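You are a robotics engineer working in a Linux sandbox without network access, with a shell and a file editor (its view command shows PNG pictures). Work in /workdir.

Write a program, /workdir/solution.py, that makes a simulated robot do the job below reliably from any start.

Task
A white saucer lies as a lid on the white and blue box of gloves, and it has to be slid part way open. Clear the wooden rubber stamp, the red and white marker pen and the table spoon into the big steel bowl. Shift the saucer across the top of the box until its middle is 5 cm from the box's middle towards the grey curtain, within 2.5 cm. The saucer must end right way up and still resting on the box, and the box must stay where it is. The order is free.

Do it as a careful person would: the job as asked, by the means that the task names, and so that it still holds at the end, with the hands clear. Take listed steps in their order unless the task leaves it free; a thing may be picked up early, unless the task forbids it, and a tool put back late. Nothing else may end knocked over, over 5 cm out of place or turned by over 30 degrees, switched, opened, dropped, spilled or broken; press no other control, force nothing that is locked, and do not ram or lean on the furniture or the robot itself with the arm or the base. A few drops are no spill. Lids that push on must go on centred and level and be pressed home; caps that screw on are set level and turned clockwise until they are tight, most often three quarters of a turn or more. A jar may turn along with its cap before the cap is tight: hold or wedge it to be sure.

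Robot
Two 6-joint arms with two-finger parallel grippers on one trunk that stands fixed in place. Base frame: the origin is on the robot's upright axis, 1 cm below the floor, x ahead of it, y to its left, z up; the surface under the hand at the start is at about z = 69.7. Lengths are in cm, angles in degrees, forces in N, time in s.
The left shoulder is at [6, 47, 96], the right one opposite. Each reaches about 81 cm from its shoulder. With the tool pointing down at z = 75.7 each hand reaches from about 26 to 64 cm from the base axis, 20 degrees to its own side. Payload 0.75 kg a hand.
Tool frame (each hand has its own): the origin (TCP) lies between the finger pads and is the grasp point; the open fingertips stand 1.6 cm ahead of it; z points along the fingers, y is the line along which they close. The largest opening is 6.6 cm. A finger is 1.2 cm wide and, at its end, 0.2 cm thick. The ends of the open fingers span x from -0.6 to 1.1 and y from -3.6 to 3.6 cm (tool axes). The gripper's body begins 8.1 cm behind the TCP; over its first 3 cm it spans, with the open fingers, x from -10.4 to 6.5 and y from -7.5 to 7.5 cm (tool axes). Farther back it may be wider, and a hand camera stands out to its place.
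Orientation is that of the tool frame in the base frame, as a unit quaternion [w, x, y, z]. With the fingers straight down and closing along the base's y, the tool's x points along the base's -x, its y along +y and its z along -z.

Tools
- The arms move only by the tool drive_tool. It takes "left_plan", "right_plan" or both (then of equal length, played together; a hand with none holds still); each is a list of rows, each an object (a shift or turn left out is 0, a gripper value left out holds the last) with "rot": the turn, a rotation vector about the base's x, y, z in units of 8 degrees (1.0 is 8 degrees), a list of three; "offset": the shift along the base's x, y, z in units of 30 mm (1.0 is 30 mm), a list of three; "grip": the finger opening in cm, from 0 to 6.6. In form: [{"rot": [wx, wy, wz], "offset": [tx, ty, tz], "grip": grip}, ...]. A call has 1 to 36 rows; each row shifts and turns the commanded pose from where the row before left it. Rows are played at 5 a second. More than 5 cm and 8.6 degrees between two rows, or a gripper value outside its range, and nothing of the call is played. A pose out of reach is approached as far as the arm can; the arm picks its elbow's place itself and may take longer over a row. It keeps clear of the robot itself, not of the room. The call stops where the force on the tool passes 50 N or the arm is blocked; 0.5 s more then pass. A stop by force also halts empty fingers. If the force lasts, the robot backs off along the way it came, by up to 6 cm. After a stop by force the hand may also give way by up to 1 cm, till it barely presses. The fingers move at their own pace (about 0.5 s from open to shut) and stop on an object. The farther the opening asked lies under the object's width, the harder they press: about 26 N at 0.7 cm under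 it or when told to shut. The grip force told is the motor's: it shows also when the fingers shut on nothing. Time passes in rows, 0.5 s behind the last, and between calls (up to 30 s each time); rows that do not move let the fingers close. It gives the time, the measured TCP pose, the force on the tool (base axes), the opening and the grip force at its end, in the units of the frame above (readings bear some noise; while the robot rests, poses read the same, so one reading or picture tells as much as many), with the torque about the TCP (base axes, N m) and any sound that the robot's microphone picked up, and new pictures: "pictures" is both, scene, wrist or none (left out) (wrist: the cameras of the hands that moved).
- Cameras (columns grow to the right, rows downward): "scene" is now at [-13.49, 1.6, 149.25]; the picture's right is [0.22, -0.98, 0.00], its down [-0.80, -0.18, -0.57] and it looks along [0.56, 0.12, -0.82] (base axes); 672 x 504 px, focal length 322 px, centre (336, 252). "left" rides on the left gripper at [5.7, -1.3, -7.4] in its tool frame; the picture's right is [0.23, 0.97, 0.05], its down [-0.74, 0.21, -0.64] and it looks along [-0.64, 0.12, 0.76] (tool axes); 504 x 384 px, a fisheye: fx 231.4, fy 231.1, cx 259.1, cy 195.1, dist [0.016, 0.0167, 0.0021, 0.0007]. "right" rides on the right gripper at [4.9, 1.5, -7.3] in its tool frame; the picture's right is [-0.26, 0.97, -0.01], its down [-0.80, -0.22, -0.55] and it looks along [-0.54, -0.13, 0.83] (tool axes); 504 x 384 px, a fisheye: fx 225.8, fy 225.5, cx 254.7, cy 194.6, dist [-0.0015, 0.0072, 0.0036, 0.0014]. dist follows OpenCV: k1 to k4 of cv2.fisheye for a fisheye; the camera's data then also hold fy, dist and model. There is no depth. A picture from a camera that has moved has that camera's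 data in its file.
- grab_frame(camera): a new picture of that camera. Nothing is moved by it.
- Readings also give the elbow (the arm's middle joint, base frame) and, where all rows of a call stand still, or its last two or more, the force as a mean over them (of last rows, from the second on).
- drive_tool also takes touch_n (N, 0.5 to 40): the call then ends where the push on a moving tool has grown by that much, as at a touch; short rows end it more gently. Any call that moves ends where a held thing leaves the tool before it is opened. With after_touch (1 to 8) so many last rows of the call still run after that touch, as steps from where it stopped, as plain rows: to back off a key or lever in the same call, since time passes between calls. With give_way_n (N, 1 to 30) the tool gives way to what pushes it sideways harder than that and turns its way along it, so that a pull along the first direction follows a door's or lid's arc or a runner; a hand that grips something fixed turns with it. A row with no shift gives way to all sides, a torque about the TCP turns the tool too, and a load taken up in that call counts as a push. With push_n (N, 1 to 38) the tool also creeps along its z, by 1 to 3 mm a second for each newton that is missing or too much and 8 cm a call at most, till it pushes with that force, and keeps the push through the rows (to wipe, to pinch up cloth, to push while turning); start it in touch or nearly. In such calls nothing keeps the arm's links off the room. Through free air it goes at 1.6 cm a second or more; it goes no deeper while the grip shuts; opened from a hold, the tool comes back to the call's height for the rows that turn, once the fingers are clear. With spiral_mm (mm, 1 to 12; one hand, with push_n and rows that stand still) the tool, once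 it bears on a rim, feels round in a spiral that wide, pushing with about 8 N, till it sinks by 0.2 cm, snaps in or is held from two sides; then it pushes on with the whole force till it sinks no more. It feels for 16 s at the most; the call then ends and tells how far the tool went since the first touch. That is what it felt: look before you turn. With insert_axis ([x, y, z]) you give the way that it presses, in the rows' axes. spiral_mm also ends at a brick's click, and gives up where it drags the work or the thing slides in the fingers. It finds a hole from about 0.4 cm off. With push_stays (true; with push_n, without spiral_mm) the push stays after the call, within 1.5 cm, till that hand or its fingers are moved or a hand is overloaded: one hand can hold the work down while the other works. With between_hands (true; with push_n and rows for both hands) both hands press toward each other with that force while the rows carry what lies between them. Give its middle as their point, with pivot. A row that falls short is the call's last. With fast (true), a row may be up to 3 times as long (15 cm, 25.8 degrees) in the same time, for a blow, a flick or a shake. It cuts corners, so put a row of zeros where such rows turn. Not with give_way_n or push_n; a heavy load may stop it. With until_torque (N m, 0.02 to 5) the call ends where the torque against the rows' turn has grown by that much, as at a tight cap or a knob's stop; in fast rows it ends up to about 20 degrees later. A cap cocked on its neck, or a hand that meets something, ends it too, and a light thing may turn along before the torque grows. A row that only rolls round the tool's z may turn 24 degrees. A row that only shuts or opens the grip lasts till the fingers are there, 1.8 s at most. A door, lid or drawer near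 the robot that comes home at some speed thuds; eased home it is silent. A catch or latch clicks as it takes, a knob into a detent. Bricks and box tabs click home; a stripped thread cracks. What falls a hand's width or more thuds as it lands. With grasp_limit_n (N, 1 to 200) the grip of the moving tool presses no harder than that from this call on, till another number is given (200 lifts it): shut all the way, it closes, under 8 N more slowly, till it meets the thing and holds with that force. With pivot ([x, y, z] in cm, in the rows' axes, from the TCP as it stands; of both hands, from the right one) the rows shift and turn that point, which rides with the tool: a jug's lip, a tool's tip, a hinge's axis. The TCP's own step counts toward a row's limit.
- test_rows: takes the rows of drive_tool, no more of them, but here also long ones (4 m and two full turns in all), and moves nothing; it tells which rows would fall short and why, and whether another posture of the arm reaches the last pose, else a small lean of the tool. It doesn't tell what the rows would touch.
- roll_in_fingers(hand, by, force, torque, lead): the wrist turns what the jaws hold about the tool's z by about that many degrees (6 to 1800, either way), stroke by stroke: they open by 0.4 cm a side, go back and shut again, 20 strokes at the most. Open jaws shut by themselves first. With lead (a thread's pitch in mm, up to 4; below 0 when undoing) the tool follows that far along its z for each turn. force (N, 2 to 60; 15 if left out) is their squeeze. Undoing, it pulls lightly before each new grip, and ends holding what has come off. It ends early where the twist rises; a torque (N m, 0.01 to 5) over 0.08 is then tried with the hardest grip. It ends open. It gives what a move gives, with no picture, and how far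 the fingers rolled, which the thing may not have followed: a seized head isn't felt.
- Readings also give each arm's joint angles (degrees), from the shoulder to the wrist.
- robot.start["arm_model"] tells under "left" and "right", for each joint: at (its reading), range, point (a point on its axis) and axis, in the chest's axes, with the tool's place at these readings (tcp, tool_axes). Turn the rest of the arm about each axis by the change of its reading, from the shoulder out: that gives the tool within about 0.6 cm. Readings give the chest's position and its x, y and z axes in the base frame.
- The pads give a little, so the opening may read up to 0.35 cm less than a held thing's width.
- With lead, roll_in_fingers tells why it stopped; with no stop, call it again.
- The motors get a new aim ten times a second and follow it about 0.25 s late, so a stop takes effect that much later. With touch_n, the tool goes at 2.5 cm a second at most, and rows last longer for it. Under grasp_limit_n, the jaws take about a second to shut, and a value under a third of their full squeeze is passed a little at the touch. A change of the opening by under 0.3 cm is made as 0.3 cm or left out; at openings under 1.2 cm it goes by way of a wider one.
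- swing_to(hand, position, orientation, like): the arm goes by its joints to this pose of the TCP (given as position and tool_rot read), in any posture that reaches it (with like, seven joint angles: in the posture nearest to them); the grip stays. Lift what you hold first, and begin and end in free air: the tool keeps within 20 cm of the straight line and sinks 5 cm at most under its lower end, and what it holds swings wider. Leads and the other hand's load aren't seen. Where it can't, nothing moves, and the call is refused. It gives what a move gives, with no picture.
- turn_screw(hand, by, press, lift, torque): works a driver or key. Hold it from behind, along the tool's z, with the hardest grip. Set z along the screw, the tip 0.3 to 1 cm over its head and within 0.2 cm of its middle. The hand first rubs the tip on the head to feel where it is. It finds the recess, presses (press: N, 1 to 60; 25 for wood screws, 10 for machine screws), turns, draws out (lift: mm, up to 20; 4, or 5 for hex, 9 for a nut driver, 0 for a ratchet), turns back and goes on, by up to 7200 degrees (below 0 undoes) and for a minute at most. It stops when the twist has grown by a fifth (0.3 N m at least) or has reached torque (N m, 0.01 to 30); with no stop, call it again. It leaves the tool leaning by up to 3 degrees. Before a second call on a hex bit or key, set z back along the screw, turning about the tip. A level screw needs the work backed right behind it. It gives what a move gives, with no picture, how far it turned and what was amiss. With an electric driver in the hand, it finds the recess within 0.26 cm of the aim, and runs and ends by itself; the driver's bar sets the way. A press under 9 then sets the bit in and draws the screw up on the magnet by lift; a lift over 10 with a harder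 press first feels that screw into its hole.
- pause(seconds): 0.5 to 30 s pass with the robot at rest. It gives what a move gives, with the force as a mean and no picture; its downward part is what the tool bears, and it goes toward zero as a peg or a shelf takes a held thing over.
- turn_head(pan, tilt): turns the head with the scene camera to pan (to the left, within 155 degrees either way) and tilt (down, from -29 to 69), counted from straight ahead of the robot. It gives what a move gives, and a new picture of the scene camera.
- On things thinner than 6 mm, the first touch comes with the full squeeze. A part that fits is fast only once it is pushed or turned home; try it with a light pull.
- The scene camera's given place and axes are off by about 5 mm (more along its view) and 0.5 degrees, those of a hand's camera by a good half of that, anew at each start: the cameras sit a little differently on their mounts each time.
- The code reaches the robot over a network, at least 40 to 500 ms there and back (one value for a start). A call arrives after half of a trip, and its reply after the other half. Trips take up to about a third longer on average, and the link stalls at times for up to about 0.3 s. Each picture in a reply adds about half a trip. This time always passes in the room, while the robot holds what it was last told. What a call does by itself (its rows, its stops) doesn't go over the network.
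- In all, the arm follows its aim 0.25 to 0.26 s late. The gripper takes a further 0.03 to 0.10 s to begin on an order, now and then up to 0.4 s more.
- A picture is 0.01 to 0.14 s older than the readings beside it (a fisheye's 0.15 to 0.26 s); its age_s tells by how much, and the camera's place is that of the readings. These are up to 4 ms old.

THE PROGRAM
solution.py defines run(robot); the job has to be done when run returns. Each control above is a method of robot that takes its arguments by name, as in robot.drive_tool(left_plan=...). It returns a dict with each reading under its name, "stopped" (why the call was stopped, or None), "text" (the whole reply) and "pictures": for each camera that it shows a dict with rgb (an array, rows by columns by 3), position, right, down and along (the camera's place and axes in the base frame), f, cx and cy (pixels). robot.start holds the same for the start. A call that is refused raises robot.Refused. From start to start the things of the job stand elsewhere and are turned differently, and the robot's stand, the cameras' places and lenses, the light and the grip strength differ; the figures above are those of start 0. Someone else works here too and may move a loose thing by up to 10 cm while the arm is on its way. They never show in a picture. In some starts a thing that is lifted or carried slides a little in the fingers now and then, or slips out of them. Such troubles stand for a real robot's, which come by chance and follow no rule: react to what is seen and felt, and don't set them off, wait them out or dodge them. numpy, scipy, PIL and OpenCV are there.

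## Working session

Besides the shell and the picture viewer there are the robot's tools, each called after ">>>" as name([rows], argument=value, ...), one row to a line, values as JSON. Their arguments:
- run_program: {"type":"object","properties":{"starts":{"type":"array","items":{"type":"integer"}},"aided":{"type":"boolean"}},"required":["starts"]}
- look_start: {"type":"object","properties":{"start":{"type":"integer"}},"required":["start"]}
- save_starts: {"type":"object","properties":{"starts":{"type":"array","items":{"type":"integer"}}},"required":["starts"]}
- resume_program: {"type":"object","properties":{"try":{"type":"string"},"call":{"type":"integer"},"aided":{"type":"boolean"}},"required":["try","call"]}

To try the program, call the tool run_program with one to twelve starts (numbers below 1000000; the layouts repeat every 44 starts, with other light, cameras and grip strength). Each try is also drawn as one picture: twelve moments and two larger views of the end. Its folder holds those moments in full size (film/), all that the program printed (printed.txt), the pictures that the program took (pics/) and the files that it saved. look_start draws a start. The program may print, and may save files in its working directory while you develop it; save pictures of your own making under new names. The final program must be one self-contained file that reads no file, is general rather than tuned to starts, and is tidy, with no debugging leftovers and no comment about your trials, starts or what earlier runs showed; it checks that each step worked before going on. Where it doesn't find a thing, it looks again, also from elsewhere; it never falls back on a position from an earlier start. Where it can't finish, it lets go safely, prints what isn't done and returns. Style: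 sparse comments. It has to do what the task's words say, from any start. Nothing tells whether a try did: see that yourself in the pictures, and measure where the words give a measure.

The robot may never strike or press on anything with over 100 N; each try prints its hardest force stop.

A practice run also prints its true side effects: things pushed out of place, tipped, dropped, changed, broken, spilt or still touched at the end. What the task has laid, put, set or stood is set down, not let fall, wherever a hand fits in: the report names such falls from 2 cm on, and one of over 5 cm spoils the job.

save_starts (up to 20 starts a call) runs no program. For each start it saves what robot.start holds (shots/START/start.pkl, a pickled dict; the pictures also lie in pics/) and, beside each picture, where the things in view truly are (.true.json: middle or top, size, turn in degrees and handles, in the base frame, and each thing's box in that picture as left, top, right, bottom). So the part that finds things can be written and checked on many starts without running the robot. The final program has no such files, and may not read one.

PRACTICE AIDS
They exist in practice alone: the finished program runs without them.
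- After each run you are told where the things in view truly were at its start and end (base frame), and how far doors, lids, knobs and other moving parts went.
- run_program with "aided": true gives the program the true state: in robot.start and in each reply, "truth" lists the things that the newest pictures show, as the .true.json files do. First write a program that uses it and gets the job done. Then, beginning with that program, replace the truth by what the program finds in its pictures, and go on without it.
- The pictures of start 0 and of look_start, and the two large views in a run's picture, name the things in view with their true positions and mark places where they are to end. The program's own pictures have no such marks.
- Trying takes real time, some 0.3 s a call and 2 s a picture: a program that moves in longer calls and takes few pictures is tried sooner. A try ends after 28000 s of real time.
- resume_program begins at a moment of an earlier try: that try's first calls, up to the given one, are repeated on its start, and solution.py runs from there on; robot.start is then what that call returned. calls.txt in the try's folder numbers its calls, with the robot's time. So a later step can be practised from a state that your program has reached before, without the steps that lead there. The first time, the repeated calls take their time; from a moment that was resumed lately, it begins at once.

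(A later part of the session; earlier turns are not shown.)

View /workdir/dev/v525.png

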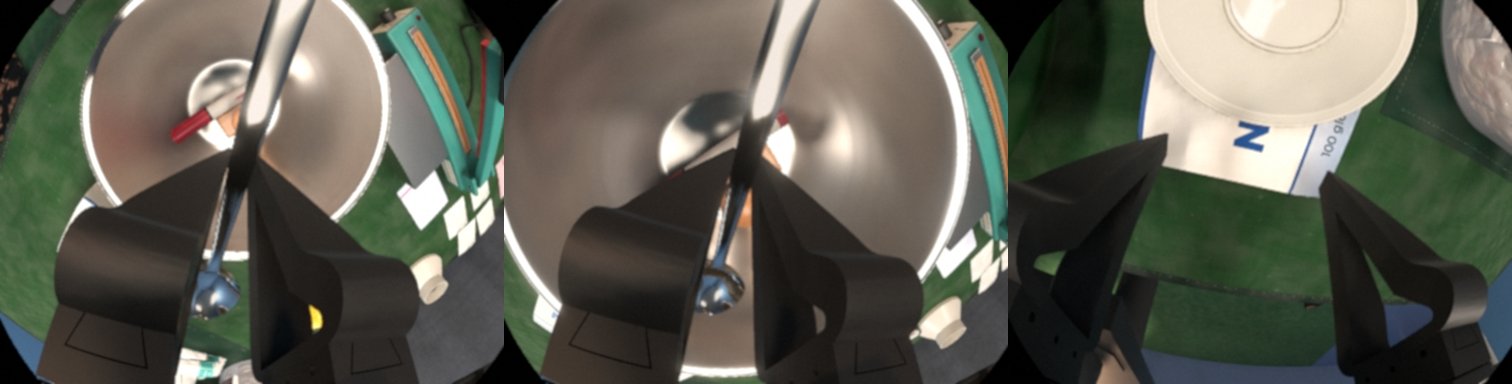

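>>> run_program(starts=[532,533,534,535,536,537,538,539,540,541,542,543])

```text
start 532: the program ran to its end; ended at 545 s after 270 calls; force stops 0; side effects: none; picture: runs/050_start532/film.png
truly, at the start (base frame, cm): rubber stamp middle [51.7, -5.6, 85.6], turned -5.0 degrees; mixing bowl top [46.2, 18.3, 74.6], turned -3.0 degrees; marker pen middle [60.4, -5.4, 81.9], turned 85.0 degrees; spoon middle [42.5, -4.4, 81.8], turned -85.0 degrees; saucer middle [51.7, -4.6, 81.9], turned -5.0 degrees; box of nitrile gloves middle [51.7, -4.6, 77.6], turned -5.0 degrees; mixed cracker bag middle [48.1, -28.1, 93.5], turned -115.0 degrees; mixed cracker bag middle [52.5, -28.6, 94.1], turned -176.0 degrees; mixed cracker bag middle [47.2, -28.7, 87.7], turned -128.0 degrees; mixed cracker bag middle [45.6, -34.8, 91.2], turned -81.0 degrees; mixed cracker bag middle [48.8, -31.3, 88.5], turned -83.0 degrees; mixed cracker bag middle [51.6, -34.4, 93.5], turned -96.0 degrees; mixed cracker bag middle [55.5, -24.2, 91.3], turned -172.0 degrees; mixed cracker bag middle [52.5, -34.0, 91.5], turned 147.0 degrees; mixed cracker bag middle [51.5, -37.8, 94.4], turned 149.0 degrees; mixed cracker bag middle [53.2, -24.8, 85.2], turned -147.0 degrees
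truly, at the end (base frame, cm): rubber stamp middle [48.4, 18.5, 78.6], turned 10.0 degrees; mixing bowl top [46.1, 18.4, 74.6], turned -3.0 degrees; marker pen middle [44.4, 18.1, 76.9], turned 94.0 degrees; spoon middle [45.6, 18.9, 79.0], turned -43.0 degrees; saucer middle [57.0, -5.6, 81.9], turned -5.0 degrees; box of nitrile gloves middle [52.4, -4.9, 77.6], turned -5.0 degrees; mixed cracker bag middle [45.6, -34.8, 91.2], turned -81.0 degrees; mixed cracker bag middle [51.5, -37.8, 94.4], turned 149.0 degrees; mixed cracker bag middle [51.6, -34.4, 93.5], turned -96.0 degrees; mixed cracker bag middle [48.1, -28.1, 93.5], turned -115.0 degrees; mixed cracker bag middle [49.7, -41.4, 89.9], turned -45.0 degrees; mixed cracker bag middle [48.8, -31.3, 88.5], turned -83.0 degrees; mixed cracker bag middle [52.5, -28.6, 94.1], turned -176.0 degrees; mixed cracker bag middle [56.2, -43.1, 92.7], turned 55.0 degrees; mixed cracker bag middle [47.2, -28.7, 87.7], turned -128.0 degrees; mixed cracker bag middle [56.5, -37.0, 93.3], turned -1.0 degrees
truly, parts that move: sealer timer dial turns from -120 (shut) to 120 (open) degrees: -85.7 at the start, -85.7 to -85.7 on the way, -85.7 at the end; sealer arm turns from -22 (shut) to 0 (open) degrees: -22 at the start, -22 to -22 on the way, -22 at the end
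Done.

start 533: the program ran to its end; ended at 387 s after 202 calls; force stops 0; side effects: none; picture: runs/050_start533/film.png
truly, at the start (base frame, cm): rubber stamp middle [33.0, -10.3, 81.3], turned -2.0 degrees; mixing bowl top [43.2, 14.1, 70.9], turned 7.0 degrees; marker pen middle [41.3, -9.9, 77.8], turned 88.0 degrees; spoon middle [24.6, -9.1, 77.7], turned -87.0 degrees; saucer middle [33.0, -9.6, 77.8], turned -2.0 degrees; box of nitrile gloves middle [33.0, -9.6, 73.7], turned -2.0 degrees; mixed cracker bag middle [46.0, -28.7, 88.8], turned -112.0 degrees; mixed cracker bag middle [50.1, -28.9, 89.4], turned -173.0 degrees; mixed cracker bag middle [49.8, -34.6, 88.9], turned -96.0 degrees; mixed cracker bag middle [44.0, -35.2, 86.6], turned -78.0 degrees; mixed cracker bag middle [49.6, -37.7, 89.8], turned 151.0 degrees; steel mixing bowl middle [43.2, 14.1, 76.6], turned 7.0 degrees; mixed cracker bag middle [45.2, -29.3, 83.3], turned -125.0 degrees; mixed cracker bag middle [52.8, -24.6, 86.7], turned -169.0 degrees; mixed cracker bag middle [46.9, -31.7, 84.1], turned -80.0 degrees; mixed cracker bag middle [58.4, -31.2, 91.1], turned -3.0 degrees
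truly, at the end (base frame, cm): rubber stamp middle [45.6, 11.9, 74.7], turned 43.0 degrees; mixing bowl top [43.3, 14.2, 70.9], turned 5.0 degrees; marker pen middle [41.7, 14.7, 72.9], turned -145.0 degrees; spoon middle [41.6, 14.0, 75.2], turned 4.0 degrees; saucer middle [37.8, -10.1, 77.8], turned -6.0 degrees; box of nitrile gloves middle [33.0, -9.6, 73.7], turned -2.0 degrees; mixed cracker bag middle [49.6, -37.7, 89.8], turned 151.0 degrees; mixed cracker bag middle [44.0, -35.2, 86.6], turned -78.0 degrees; mixed cracker bag middle [49.8, -34.6, 88.9], turned -96.0 degrees; mixed cracker bag middle [46.0, -28.7, 88.8], turned -112.0 degrees; mixed cracker bag middle [48.2, -41.2, 85.4], turned -42.0 degrees; mixed cracker bag middle [50.1, -28.9, 89.4], turned -173.0 degrees; mixed cracker bag middle [50.5, -34.0, 86.9], turned 151.0 degrees; mixed cracker bag middle [46.9, -31.7, 84.1], turned -80.0 degrees; mixed cracker bag middle [54.5, -42.5, 88.1], turned 58.0 degrees; mixed cracker bag middle [54.4, -36.7, 88.7], turned 1.0 degrees
truly, parts that move: sealer arm turns from -22 (shut) to 0 (open) degrees: -22 at the start, -22 to -22 on the way, -22 at the end; sealer timer dial turns from -120 (shut) to 120 (open) degrees: -85.7 at the start, -85.7 to -85.7 on the way, -85.7 at the end
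Done.

start 534: the program ran to its end; ended at 528 s after 311 calls; force stops 0; side effects: none; picture: runs/050_start534/film.png
truly, at the start (base frame, cm): rubber stamp middle [51.1, -15.2, 79.5], turned 0.0 degrees; mixing bowl top [46.2, 13.1, 69.2], turned 15.0 degrees; marker pen middle [59.3, -14.6, 76.0], turned 90.0 degrees; spoon middle [42.5, -13.9, 75.9], turned -92.0 degrees; saucer middle [51.1, -14.5, 76.0], turned 0.0 degrees; box of nitrile gloves middle [51.1, -14.5, 72.0], turned 0.0 degrees; mixed cracker bag middle [51.7, -30.5, 86.9], turned -109.0 degrees; mixed cracker bag middle [55.8, -30.6, 87.4], turned -171.0 degrees; mixed cracker bag middle [49.9, -36.9, 84.8], turned -77.0 degrees; mixed cracker bag middle [55.6, -36.2, 87.0], turned -94.0 degrees; mixed cracker bag middle [55.6, -39.3, 87.8], turned 153.0 degrees; mixed cracker bag middle [51.0, -31.2, 81.4], turned -123.0 degrees; mixed cracker bag middle [52.7, -33.5, 82.3], turned -79.0 degrees; mixed cracker bag middle [58.3, -26.3, 84.9], turned -167.0 degrees; mixed cracker bag middle [62.4, -33.5, 89.9], turned 6.0 degrees; steel mixing bowl middle [46.2, 13.1, 74.8], turned 15.0 degrees
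truly, at the end (base frame, cm): rubber stamp middle [47.1, 12.8, 73.0], turned -160.0 degrees; mixing bowl top [45.7, 13.2, 69.2], turned 14.0 degrees; marker pen middle [44.3, 14.1, 71.3], turned -160.0 degrees; spoon middle [44.3, 14.9, 73.6], turned -71.0 degrees; saucer middle [56.0, -14.5, 76.0], turned -3.0 degrees; box of nitrile gloves middle [51.1, -14.5, 72.0], turned 0.0 degrees; mixed cracker bag middle [49.9, -36.9, 84.8], turned -77.0 degrees; mixed cracker bag middle [55.6, -39.3, 87.8], turned 153.0 degrees; mixed cracker bag middle [51.7, -30.5, 86.9], turned -109.0 degrees; mixed cracker bag middle [55.6, -36.2, 87.0], turned -94.0 degrees; mixed cracker bag middle [54.3, -42.8, 83.5], turned -40.0 degrees; mixed cracker bag middle [55.8, -30.6, 87.5], turned -171.0 degrees; mixed cracker bag middle [52.7, -33.5, 82.3], turned -79.0 degrees; mixed cracker bag middle [56.3, -35.6, 85.1], turned 152.0 degrees; mixed cracker bag middle [51.0, -31.2, 81.4], turned -123.0 degrees; mixed cracker bag middle [60.3, -38.2, 86.7], turned 3.0 degrees
truly, parts that move: sealer arm turns from -22 (shut) to 0 (open) degrees: -22 at the start, -22 to -22 on the way, -22 at the end; sealer timer dial turns from -120 (shut) to 120 (open) degrees: -85.7 at the start, -85.7 to -85.7 on the way, -85.7 at the end
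Done.

start 535: the program ran to its end; ended at 608 s after 312 calls; force stops 0; side effects: none; picture: runs/050_start535/film.png
truly, at the start (base frame, cm): rubber stamp middle [40.9, -11.5, 85.7], turned -5.0 degrees; mixing bowl top [44.8, 11.7, 74.6], turned -7.0 degrees; marker pen middle [49.7, -11.5, 81.9], turned 85.0 degrees; spoon middle [31.8, -10.8, 81.8], turned -96.0 degrees; saucer middle [40.9, -10.8, 81.9], turned -5.0 degrees; box of nitrile gloves middle [40.9, -10.8, 77.6], turned -5.0 degrees; mixed cracker bag middle [45.3, -34.5, 93.6], turned -114.0 degrees; mixed cracker bag middle [49.6, -35.0, 94.2], turned -177.0 degrees; steel mixing bowl middle [44.8, 11.7, 80.6], turned -7.0 degrees; mixed cracker bag middle [42.9, -41.3, 91.3], turned -81.0 degrees; mixed cracker bag middle [44.5, -35.2, 87.7], turned -128.0 degrees; mixed cracker bag middle [52.8, -30.7, 91.3], turned -171.0 degrees; mixed cracker bag middle [49.0, -40.9, 93.7], turned -98.0 degrees; mixed cracker bag middle [46.2, -37.8, 88.6], turned -83.0 degrees; mixed cracker bag middle [48.8, -44.3, 94.6], turned 149.0 degrees; mixed cracker bag middle [49.9, -40.5, 91.6], turned 148.0 degrees
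truly, at the end (base frame, cm): rubber stamp middle [46.3, 11.7, 78.6], turned 54.0 degrees; mixing bowl top [44.8, 11.7, 74.6], turned -7.0 degrees; marker pen middle [42.3, 8.5, 77.6], turned -18.0 degrees; spoon middle [43.4, 11.9, 79.2], turned -74.0 degrees; saucer middle [46.1, -11.4, 81.9], turned -8.0 degrees; box of nitrile gloves middle [41.0, -10.8, 77.6], turned -5.0 degrees; mixed cracker bag middle [42.9, -41.3, 91.3], turned -81.0 degrees; mixed cracker bag middle [45.3, -34.5, 93.6], turned -114.0 degrees; mixed cracker bag middle [48.8, -44.3, 94.6], turned 149.0 degrees; mixed cracker bag middle [49.0, -40.9, 93.7], turned -98.0 degrees; mixed cracker bag middle [49.6, -35.0, 94.2], turned -177.0 degrees; mixed cracker bag middle [46.2, -37.8, 88.6], turned -83.0 degrees; mixed cracker bag middle [49.9, -40.5, 91.6], turned 148.0 degrees; mixed cracker bag middle [47.1, -48.0, 90.0], turned -45.0 degrees; mixed cracker bag middle [44.5, -35.2, 87.7], turned -128.0 degrees; mixed cracker bag middle [53.9, -43.5, 93.4], turned -1.0 degrees
truly, parts that move: sealer timer dial turns from -120 (shut) to 120 (open) degrees: -85.7 at the start, -85.7 to -85.7 on the way, -85.7 at the end; sealer arm turns from -22 (shut) to 0 (open) degrees: -22 at the start, -22 to -22 on the way, -22 at the end
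marker: it is not in the fingers
marker: it is not in the fingers
Done.

start 536: the program ran to its end; ended at 395 s after 207 calls; force stops 0; side effects: none; picture: runs/050_start536/film.png
truly, at the start (base frame, cm): rubber stamp middle [35.1, -7.3, 86.0], turned -1.0 degrees; mixing bowl top [43.6, 17.4, 74.8], turned 9.0 degrees; marker pen middle [43.9, -6.5, 82.2], turned 89.0 degrees; spoon middle [25.9, -6.4, 82.1], turned -86.0 degrees; saucer middle [35.1, -6.4, 82.2], turned -1.0 degrees; box of nitrile gloves middle [35.1, -6.4, 77.8], turned -1.0 degrees; mixed cracker bag middle [48.8, -28.3, 93.9], turned -110.0 degrees; mixed cracker bag middle [53.2, -28.4, 94.5], turned -173.0 degrees; mixed cracker bag middle [48.0, -29.0, 88.0], turned -124.0 degrees; mixed cracker bag middle [56.0, -23.8, 91.7], turned -167.0 degrees; mixed cracker bag middle [46.8, -35.2, 91.6], turned -77.0 degrees; mixed cracker bag middle [49.9, -31.5, 88.9], turned -79.0 degrees; mixed cracker bag middle [53.0, -34.4, 94.0], turned -95.0 degrees; mixed cracker bag middle [53.8, -24.6, 85.5], turned -142.0 degrees; mixed cracker bag middle [53.0, -37.8, 94.9], turned 152.0 degrees; steel mixing bowl middle [43.6, 17.4, 80.9], turned 9.0 degrees
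truly, at the end (base frame, cm): rubber stamp middle [45.7, 16.5, 78.9], turned 33.0 degrees; mixing bowl top [43.6, 17.4, 74.8], turned 9.0 degrees; marker pen middle [42.4, 17.6, 77.0], turned 62.0 degrees; spoon middle [41.7, 16.5, 79.6], turned 34.0 degrees; saucer middle [40.1, -6.7, 82.2], turned -2.0 degrees; box of nitrile gloves middle [35.1, -6.4, 77.8], turned -1.0 degrees; mixed cracker bag middle [46.8, -35.2, 91.6], turned -77.0 degrees; mixed cracker bag middle [53.0, -37.8, 94.9], turned 152.0 degrees; mixed cracker bag middle [48.8, -28.3, 93.9], turned -110.0 degrees; mixed cracker bag middle [53.0, -34.4, 94.0], turned -95.0 degrees; mixed cracker bag middle [51.5, -41.6, 90.3], turned -41.0 degrees; mixed cracker bag middle [49.9, -31.5, 88.9], turned -79.0 degrees; mixed cracker bag middle [53.2, -28.4, 94.5], turned -173.0 degrees; mixed cracker bag middle [53.8, -33.9, 91.9], turned 151.0 degrees; mixed cracker bag middle [48.0, -29.0, 88.0], turned -124.0 degrees; mixed cracker bag middle [48.0, -36.6, 84.8], turned -84.0 degrees
truly, parts that move: sealer arm turns from -22 (shut) to 0 (open) degrees: -22 at the start, -22 to -22 on the way, -22 at the end; sealer timer dial turns from -120 (shut) to 120 (open) degrees: -85.7 at the start, -85.7 to -85.7 on the way, -85.7 at the end
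Done.

start 537: the program ran to its end; ended at 574 s after 295 calls; force stops 0; side effects: none; picture: runs/050_start537/film.png
truly, at the start (base frame, cm): rubber stamp middle [33.6, -13.9, 85.7], turned 0.0 degrees; mixing bowl top [46.9, 14.9, 74.6], turned -10.0 degrees; marker pen middle [42.4, -13.0, 81.9], turned 90.0 degrees; spoon middle [24.8, -13.0, 81.8], turned -90.0 degrees; saucer middle [33.6, -13.0, 81.9], turned 0.0 degrees; box of nitrile gloves middle [33.6, -13.0, 77.6], turned 0.0 degrees; mixed cracker bag middle [52.4, -31.8, 93.6], turned -110.0 degrees; steel mixing bowl middle [46.9, 14.9, 80.6], turned -10.0 degrees; mixed cracker bag middle [56.7, -31.9, 94.2], turned -172.0 degrees; mixed cracker bag middle [50.4, -38.7, 91.3], turned -76.0 degrees; mixed cracker bag middle [51.5, -32.5, 87.7], turned -123.0 degrees; mixed cracker bag middle [56.7, -37.9, 93.8], turned -96.0 degrees; mixed cracker bag middle [53.4, -34.9, 88.6], turned -79.0 degrees; mixed cracker bag middle [59.4, -27.2, 91.4], turned -167.0 degrees; mixed cracker bag middle [56.6, -41.3, 94.6], turned 152.0 degrees; mixed cracker bag middle [57.2, -28.0, 85.2], turned -142.0 degrees
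truly, at the end (base frame, cm): rubber stamp middle [48.3, 14.3, 78.6], turned 55.0 degrees; mixing bowl top [46.9, 14.9, 74.6], turned -10.0 degrees; marker pen middle [44.0, 17.6, 77.3], turned 14.0 degrees; spoon middle [46.5, 17.0, 79.3], turned -104.0 degrees; saucer middle [38.2, -12.7, 81.9], turned 2.0 degrees; box of nitrile gloves middle [33.6, -13.0, 77.6], turned 0.0 degrees; mixed cracker bag middle [50.4, -38.7, 91.3], turned -76.0 degrees; mixed cracker bag middle [52.4, -31.8, 93.6], turned -110.0 degrees; mixed cracker bag middle [56.6, -41.3, 94.6], turned 152.0 degrees; mixed cracker bag middle [56.7, -37.9, 93.8], turned -96.0 degrees; mixed cracker bag middle [53.4, -34.9, 88.6], turned -79.0 degrees; mixed cracker bag middle [51.5, -32.5, 87.7], turned -123.0 degrees; mixed cracker bag middle [55.1, -45.0, 90.0], turned -40.0 degrees; mixed cracker bag middle [56.7, -31.9, 94.2], turned -172.0 degrees; mixed cracker bag middle [51.6, -40.1, 84.5], turned -83.0 degrees; mixed cracker bag middle [61.6, -40.0, 93.4], turned 4.0 degrees
truly, parts that move: sealer timer dial turns from -120 (shut) to 120 (open) degrees: -85.7 at the start, -85.7 to -85.7 on the way, -85.7 at the end; sealer arm turns from -22 (shut) to 0 (open) degrees: -22 at the start, -22 to -22 on the way, -22 at the end
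spoon: it is not in the fingers
Done.

start 538: the program ran to its end; ended at 516 s after 243 calls; force stops 0; side effects: none; picture: runs/050_start538/film.png
truly, at the start (base frame, cm): rubber stamp middle [43.9, -5.5, 86.8], turned 0.0 degrees; mixing bowl top [41.0, 18.9, 75.5], turned -4.0 degrees; marker pen middle [52.9, -4.5, 83.0], turned 90.0 degrees; spoon middle [34.4, -4.5, 82.9], turned -76.0 degrees; saucer middle [43.9, -4.6, 83.0], turned 0.0 degrees; box of nitrile gloves middle [43.9, -4.6, 78.5], turned 0.0 degrees; mixed cracker bag middle [45.9, -28.4, 94.9], turned -109.0 degrees; steel mixing bowl middle [41.0, 18.9, 81.6], turned -4.0 degrees; mixed cracker bag middle [50.4, -28.5, 95.5], turned -172.0 degrees; mixed cracker bag middle [45.2, -29.1, 88.9], turned -122.0 degrees; mixed cracker bag middle [53.1, -23.8, 92.6], turned -166.0 degrees; mixed cracker bag middle [44.1, -35.5, 92.5], turned -76.0 degrees; mixed cracker bag middle [47.1, -31.6, 89.8], turned -78.0 degrees; mixed cracker bag middle [50.2, -34.5, 95.0], turned -91.0 degrees; mixed cracker bag middle [50.9, -24.6, 86.3], turned -141.0 degrees; mixed cracker bag middle [50.4, -38.0, 95.8], turned 155.0 degrees
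truly, at the end (base frame, cm): rubber stamp middle [42.7, 17.4, 79.6], turned 22.0 degrees; mixing bowl top [40.9, 19.0, 75.5], turned -4.0 degrees; marker pen middle [40.7, 20.4, 77.6], turned 44.0 degrees; spoon middle [39.4, 19.3, 80.2], turned -3.0 degrees; saucer middle [49.2, -3.3, 83.0], turned 16.0 degrees; box of nitrile gloves middle [44.0, -4.6, 78.5], turned 1.0 degrees; mixed cracker bag middle [44.1, -35.5, 92.5], turned -76.0 degrees; mixed cracker bag middle [50.4, -38.0, 95.8], turned 155.0 degrees; mixed cracker bag middle [50.2, -34.5, 95.0], turned -91.0 degrees; mixed cracker bag middle [45.9, -28.4, 94.9], turned -109.0 degrees; mixed cracker bag middle [48.9, -41.9, 91.2], turned -40.0 degrees; mixed cracker bag middle [47.1, -31.6, 89.8], turned -78.0 degrees; mixed cracker bag middle [50.4, -28.5, 95.5], turned -172.0 degrees; mixed cracker bag middle [45.2, -29.1, 88.9], turned -122.0 degrees; mixed cracker bag middle [55.8, -43.0, 94.0], turned 61.0 degrees; mixed cracker bag middle [45.3, -36.9, 85.7], turned -83.0 degrees
truly, parts that move: sealer timer dial turns from -120 (shut) to 120 (open) degrees: -85.7 at the start, -85.7 to -85.7 on the way, -85.7 at the end; sealer arm turns from -22 (shut) to 0 (open) degrees: -22 at the start, -22 to -22 on the way, -22 at the end
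Done.

start 539: the program ran to its end; ended at 476 s after 261 calls; force stops 0; side effects: none; picture: runs/050_start539/film.png
truly, at the start (base frame, cm): rubber stamp middle [45.4, -8.0, 87.1], turned -4.0 degrees; mixing bowl top [43.9, 14.2, 75.9], turned 1.0 degrees; marker pen middle [54.2, -7.6, 83.3], turned 86.0 degrees; spoon middle [36.0, -7.2, 83.2], turned -80.0 degrees; saucer middle [45.4, -7.1, 83.3], turned -4.0 degrees; box of nitrile gloves middle [45.4, -7.1, 78.9], turned -4.0 degrees; mixed cracker bag middle [45.0, -31.5, 95.0], turned -113.0 degrees; mixed cracker bag middle [49.4, -31.9, 95.6], turned -175.0 degrees; mixed cracker bag middle [44.2, -32.2, 89.1], turned -126.0 degrees; mixed cracker bag middle [52.4, -27.4, 92.8], turned -170.0 degrees; mixed cracker bag middle [42.6, -38.3, 92.7], turned -80.0 degrees; mixed cracker bag middle [48.9, -37.9, 95.2], turned -98.0 degrees; mixed cracker bag middle [45.8, -34.8, 90.0], turned -82.0 degrees; mixed cracker bag middle [49.6, -37.4, 93.0], turned 149.0 degrees; mixed cracker bag middle [48.7, -41.3, 96.0], turned 149.0 degrees; mixed cracker bag middle [50.1, -28.1, 86.6], turned -145.0 degrees
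truly, at the end (base frame, cm): rubber stamp middle [45.7, 15.5, 79.9], turned 38.0 degrees; mixing bowl top [43.9, 14.2, 75.9], turned 1.0 degrees; marker pen middle [42.0, 13.4, 78.3], turned 135.0 degrees; spoon middle [43.1, 14.5, 80.4], turned -19.0 degrees; saucer middle [50.0, -7.3, 83.3], turned -4.0 degrees; box of nitrile gloves middle [45.5, -7.1, 78.9], turned -3.0 degrees; mixed cracker bag middle [42.6, -38.3, 92.7], turned -80.0 degrees; mixed cracker bag middle [48.7, -41.3, 96.0], turned 149.0 degrees; mixed cracker bag middle [45.0, -31.5, 95.0], turned -113.0 degrees; mixed cracker bag middle [48.9, -37.9, 95.2], turned -98.0 degrees; mixed cracker bag middle [47.0, -44.9, 91.4], turned -44.0 degrees; mixed cracker bag middle [45.8, -34.8, 90.0], turned -82.0 degrees; mixed cracker bag middle [49.4, -31.9, 95.6], turned -175.0 degrees; mixed cracker bag middle [49.6, -37.4, 93.0], turned 149.0 degrees; mixed cracker bag middle [44.2, -32.2, 89.1], turned -126.0 degrees; mixed cracker bag middle [53.8, -40.3, 94.8], turned 0.0 degrees
truly, parts that move: sealer arm turns from -22 (shut) to 0 (open) degrees: -22 at the start, -22 to -22 on the way, -22 at the end; sealer timer dial turns from -120 (shut) to 120 (open) degrees: -85.7 at the start, -85.7 to -85.7 on the way, -85.7 at the end
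Done.

start 540: the program ran to its end; ended at 530 s after 233 calls; force stops 0; side effects: none; picture: runs/050_start540/film.png
truly, at the start (base frame, cm): rubber stamp middle [43.7, -16.0, 78.1], turned -4.0 degrees; mixing bowl top [33.9, 14.3, 68.1], turned -96.0 degrees; marker pen middle [51.6, -15.8, 74.8], turned 86.0 degrees; spoon middle [35.9, -14.7, 74.7], turned 86.0 degrees; saucer middle [43.8, -15.3, 74.8], turned -4.0 degrees; box of nitrile gloves middle [43.8, -15.3, 70.8], turned -4.0 degrees; mixed cracker bag middle [45.9, -30.8, 85.3], turned -114.0 degrees; mixed cracker bag middle [49.8, -31.2, 85.8], turned -175.0 degrees; mixed cracker bag middle [49.1, -36.5, 85.3], turned -96.0 degrees; mixed cracker bag middle [49.0, -39.6, 86.2], turned 150.0 degrees; mixed cracker bag middle [43.7, -36.9, 83.2], turned -81.0 degrees; mixed cracker bag middle [56.1, -34.4, 88.1], turned 2.0 degrees; mixed cracker bag middle [52.6, -27.2, 83.2], turned -171.0 degrees; mixed cracker bag middle [45.1, -31.4, 80.0], turned -127.0 degrees; mixed cracker bag middle [46.6, -33.7, 80.8], turned -83.0 degrees; mixed cracker bag middle [55.6, -31.2, 83.7], turned 13.0 degrees
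truly, at the end (base frame, cm): rubber stamp middle [36.0, 15.5, 71.8], turned -153.0 degrees; mixing bowl top [33.8, 14.6, 68.1], turned -92.0 degrees; marker pen middle [32.0, 14.7, 70.0], turned 124.0 degrees; spoon middle [34.8, 13.0, 72.6], turned 164.0 degrees; saucer middle [48.5, -15.5, 74.8], turned -4.0 degrees; box of nitrile gloves middle [43.8, -15.2, 70.8], turned -4.0 degrees; mixed cracker bag middle [49.0, -39.6, 86.2], turned 150.0 degrees; mixed cracker bag middle [43.7, -36.9, 83.2], turned -81.0 degrees; mixed cracker bag middle [49.1, -36.5, 85.3], turned -96.0 degrees; mixed cracker bag middle [45.9, -30.8, 85.3], turned -114.0 degrees; mixed cracker bag middle [49.8, -31.2, 85.8], turned -175.0 degrees; mixed cracker bag middle [47.5, -42.9, 82.0], turned -44.0 degrees; mixed cracker bag middle [50.0, -36.1, 83.5], turned 148.0 degrees; mixed cracker bag middle [46.6, -33.7, 80.8], turned -83.0 degrees; mixed cracker bag middle [53.5, -44.4, 84.5], turned 57.0 degrees; mixed cracker bag middle [53.7, -38.8, 85.1], turned 0.0 degrees
truly, parts that move: sealer timer dial turns from -120 (shut) to 120 (open) degrees: -85.7 at the start, -85.7 to -85.7 on the way, -85.7 at the end; sealer arm turns from -22 (shut) to 0 (open) degrees: -22 at the start, -22 to -22 on the way, -22 at the end
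Done.

start 541: the program ran to its end; ended at 599 s after 310 calls; force stops 0; side effects: none; picture: runs/050_start541/film.png
truly, at the start (base frame, cm): rubber stamp middle [39.2, -19.5, 80.1], turned -7.0 degrees; mixing bowl top [46.3, 5.9, 69.7], turned 5.0 degrees; marker pen middle [47.4, -19.9, 76.6], turned 83.0 degrees; spoon middle [30.3, -18.4, 76.4], turned 85.0 degrees; saucer middle [39.2, -18.9, 76.6], turned -7.0 degrees; box of nitrile gloves middle [39.2, -18.9, 72.5], turned -7.0 degrees; mixed cracker bag middle [45.7, -35.9, 87.6], turned -117.0 degrees; mixed cracker bag middle [49.8, -36.5, 88.1], turned -178.0 degrees; mixed cracker bag middle [49.1, -42.0, 87.8], turned -102.0 degrees; mixed cracker bag middle [48.6, -45.2, 88.5], turned 146.0 degrees; mixed cracker bag middle [56.3, -40.2, 90.5], turned -3.0 degrees; mixed cracker bag middle [43.2, -42.1, 85.4], turned -83.0 degrees; mixed cracker bag middle [52.9, -32.5, 85.5], turned -174.0 degrees; mixed cracker bag middle [55.8, -36.7, 85.9], turned 11.0 degrees; mixed cracker bag middle [53.5, -44.6, 87.4], turned -3.0 degrees; mixed cracker bag middle [57.0, -44.7, 88.5], turned 143.0 degrees
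truly, at the end (base frame, cm): rubber stamp middle [44.9, 6.6, 73.5], turned 98.0 degrees; mixing bowl top [46.1, 5.2, 69.7], turned 5.0 degrees; marker pen middle [47.0, 6.4, 71.7], turned -79.0 degrees; spoon middle [48.2, 5.3, 74.0], turned -174.0 degrees; saucer middle [43.6, -19.3, 76.6], turned -8.0 degrees; box of nitrile gloves middle [39.0, -18.9, 72.5], turned -7.0 degrees; mixed cracker bag middle [43.2, -42.1, 85.4], turned -83.0 degrees; mixed cracker bag middle [48.6, -45.2, 88.5], turned 146.0 degrees; mixed cracker bag middle [45.7, -35.9, 87.6], turned -117.0 degrees; mixed cracker bag middle [49.1, -42.0, 87.8], turned -102.0 degrees; mixed cracker bag middle [49.8, -36.5, 88.1], turned -178.0 degrees; mixed cracker bag middle [49.7, -41.6, 85.7], turned 145.0 degrees; mixed cracker bag middle [46.3, -39.0, 82.9], turned -85.0 degrees; mixed cracker bag middle [46.8, -48.5, 84.1], turned -47.0 degrees; mixed cracker bag middle [44.9, -36.5, 82.0], turned -130.0 degrees; mixed cracker bag middle [56.3, -40.2, 90.5], turned -3.0 degrees
truly, parts that move: sealer arm turns from -22 (shut) to 0 (open) degrees: -22 at the start, -22 to -22 on the way, -22 at the end; sealer timer dial turns from -120 (shut) to 120 (open) degrees: -85.7 at the start, -85.7 to -85.7 on the way, -85.7 at the end
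marker: something is in the way
Done.

start 542: the program ran to its end; ended at 414 s after 220 calls; force stops 0; side effects: none; picture: runs/050_start542/film.png
truly, at the start (base frame, cm): rubber stamp middle [38.9, -0.2, 79.0], turned 4.0 degrees; mixing bowl top [39.0, 19.9, 68.7], turned 15.0 degrees; marker pen middle [47.1, 1.0, 75.6], turned 94.0 degrees; spoon middle [30.8, 0.0, 75.5], turned -86.0 degrees; saucer middle [38.9, 0.5, 75.6], turned 4.0 degrees; box of nitrile gloves middle [38.9, 0.5, 71.5], turned 4.0 degrees; mixed cracker bag middle [45.6, -21.8, 86.5], turned -106.0 degrees; mixed cracker bag middle [49.8, -21.6, 87.0], turned -167.0 degrees; mixed cracker bag middle [52.0, -17.2, 84.4], turned -164.0 degrees; mixed cracker bag middle [50.0, -27.2, 86.6], turned -90.0 degrees; mixed cracker bag middle [44.9, -22.5, 81.0], turned -119.0 degrees; mixed cracker bag middle [44.3, -28.4, 84.3], turned -73.0 degrees; mixed cracker bag middle [46.8, -24.7, 81.8], turned -75.0 degrees; mixed cracker bag middle [50.2, -30.4, 87.3], turned 156.0 degrees; steel mixing bowl middle [39.0, 19.9, 74.4], turned 15.0 degrees; mixed cracker bag middle [56.6, -24.1, 89.4], turned 9.0 degrees
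truly, at the end (base frame, cm): rubber stamp middle [40.5, 18.8, 72.5], turned 11.0 degrees; mixing bowl top [38.7, 19.9, 68.7], turned 14.0 degrees; marker pen middle [37.1, 18.8, 70.9], turned -72.0 degrees; spoon middle [37.1, 19.7, 73.1], turned -55.0 degrees; saucer middle [43.8, 0.7, 75.6], turned 1.0 degrees; box of nitrile gloves middle [38.9, 0.5, 71.5], turned 4.0 degrees; mixed cracker bag middle [50.2, -30.4, 87.3], turned 156.0 degrees; mixed cracker bag middle [44.3, -28.4, 84.3], turned -73.0 degrees; mixed cracker bag middle [50.0, -27.2, 86.6], turned -90.0 degrees; mixed cracker bag middle [49.0, -33.9, 83.1], turned -36.0 degrees; mixed cracker bag middle [45.6, -21.8, 86.5], turned -106.0 degrees; mixed cracker bag middle [55.3, -34.6, 85.7], turned 64.0 degrees; mixed cracker bag middle [54.8, -28.9, 86.3], turned 7.0 degrees; mixed cracker bag middle [49.8, -21.6, 87.0], turned -167.0 degrees; mixed cracker bag middle [46.8, -24.7, 81.8], turned -75.0 degrees; mixed cracker bag middle [56.6, -24.1, 89.4], turned 9.0 degrees
truly, parts that move: sealer arm turns from -22 (shut) to 0 (open) degrees: -22 at the start, -22 to -22 on the way, -22 at the end; sealer timer dial turns from -120 (shut) to 120 (open) degrees: -85.7 at the start, -85.7 to -85.7 on the way, -85.7 at the end
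Done.

start 543: the program ran to its end; ended at 573 s after 305 calls; force stops 0; side effects: none; picture: runs/050_start543/film.png
truly, at the start (base frame, cm): rubber stamp middle [53.8, -8.3, 85.2], turned -4.0 degrees; mixing bowl top [44.6, 17.7, 74.0], turned -18.0 degrees; marker pen middle [62.7, -8.0, 81.4], turned 86.0 degrees; spoon middle [45.2, -7.3, 81.3], turned -91.0 degrees; saucer middle [53.9, -7.4, 81.4], turned -4.0 degrees; box of nitrile gloves middle [53.9, -7.4, 77.0], turned -4.0 degrees; mixed cracker bag middle [47.4, -29.3, 93.1], turned -114.0 degrees; mixed cracker bag middle [51.7, -29.7, 93.7], turned -176.0 degrees; mixed cracker bag middle [46.5, -29.9, 87.2], turned -127.0 degrees; steel mixing bowl middle [44.6, 17.7, 80.1], turned -18.0 degrees; mixed cracker bag middle [54.7, -25.2, 90.8], turned -171.0 degrees; mixed cracker bag middle [44.9, -36.0, 90.8], turned -81.0 degrees; mixed cracker bag middle [48.2, -32.5, 88.1], turned -83.0 degrees; mixed cracker bag middle [51.2, -35.6, 93.3], turned -100.0 degrees; mixed cracker bag middle [52.5, -25.9, 84.7], turned -146.0 degrees; mixed cracker bag middle [50.9, -39.0, 94.1], turned 148.0 degrees
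truly, at the end (base frame, cm): rubber stamp middle [45.6, 17.6, 78.1], turned 30.0 degrees; mixing bowl top [44.5, 17.7, 74.0], turned -16.0 degrees; marker pen middle [43.8, 17.6, 76.6], turned -98.0 degrees; spoon middle [41.9, 15.9, 79.3], turned -11.0 degrees; saucer middle [58.9, -7.8, 81.4], turned 3.0 degrees; box of nitrile gloves middle [53.9, -7.4, 77.0], turned -4.0 degrees; mixed cracker bag middle [44.9, -36.0, 90.8], turned -81.0 degrees; mixed cracker bag middle [50.9, -39.0, 94.1], turned 148.0 degrees; mixed cracker bag middle [51.2, -35.6, 93.3], turned -100.0 degrees; mixed cracker bag middle [47.4, -29.3, 93.1], turned -114.0 degrees; mixed cracker bag middle [49.2, -42.7, 89.5], turned -44.0 degrees; mixed cracker bag middle [48.2, -32.5, 88.1], turned -83.0 degrees; mixed cracker bag middle [51.9, -35.2, 91.1], turned 148.0 degrees; mixed cracker bag middle [51.7, -29.7, 93.7], turned -176.0 degrees; mixed cracker bag middle [46.5, -29.9, 87.2], turned -127.0 degrees; mixed cracker bag middle [55.8, -44.3, 92.2], turned 56.0 degrees
truly, parts that move: sealer arm turns from -22 (shut) to 0 (open) degrees: -22 at the start, -22 to -22 on the way, -22 at the end; sealer timer dial turns from -120 (shut) to 120 (open) degrees: -85.7 at the start, -85.7 to -85.7 on the way, -85.7 at the end
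Done.
```

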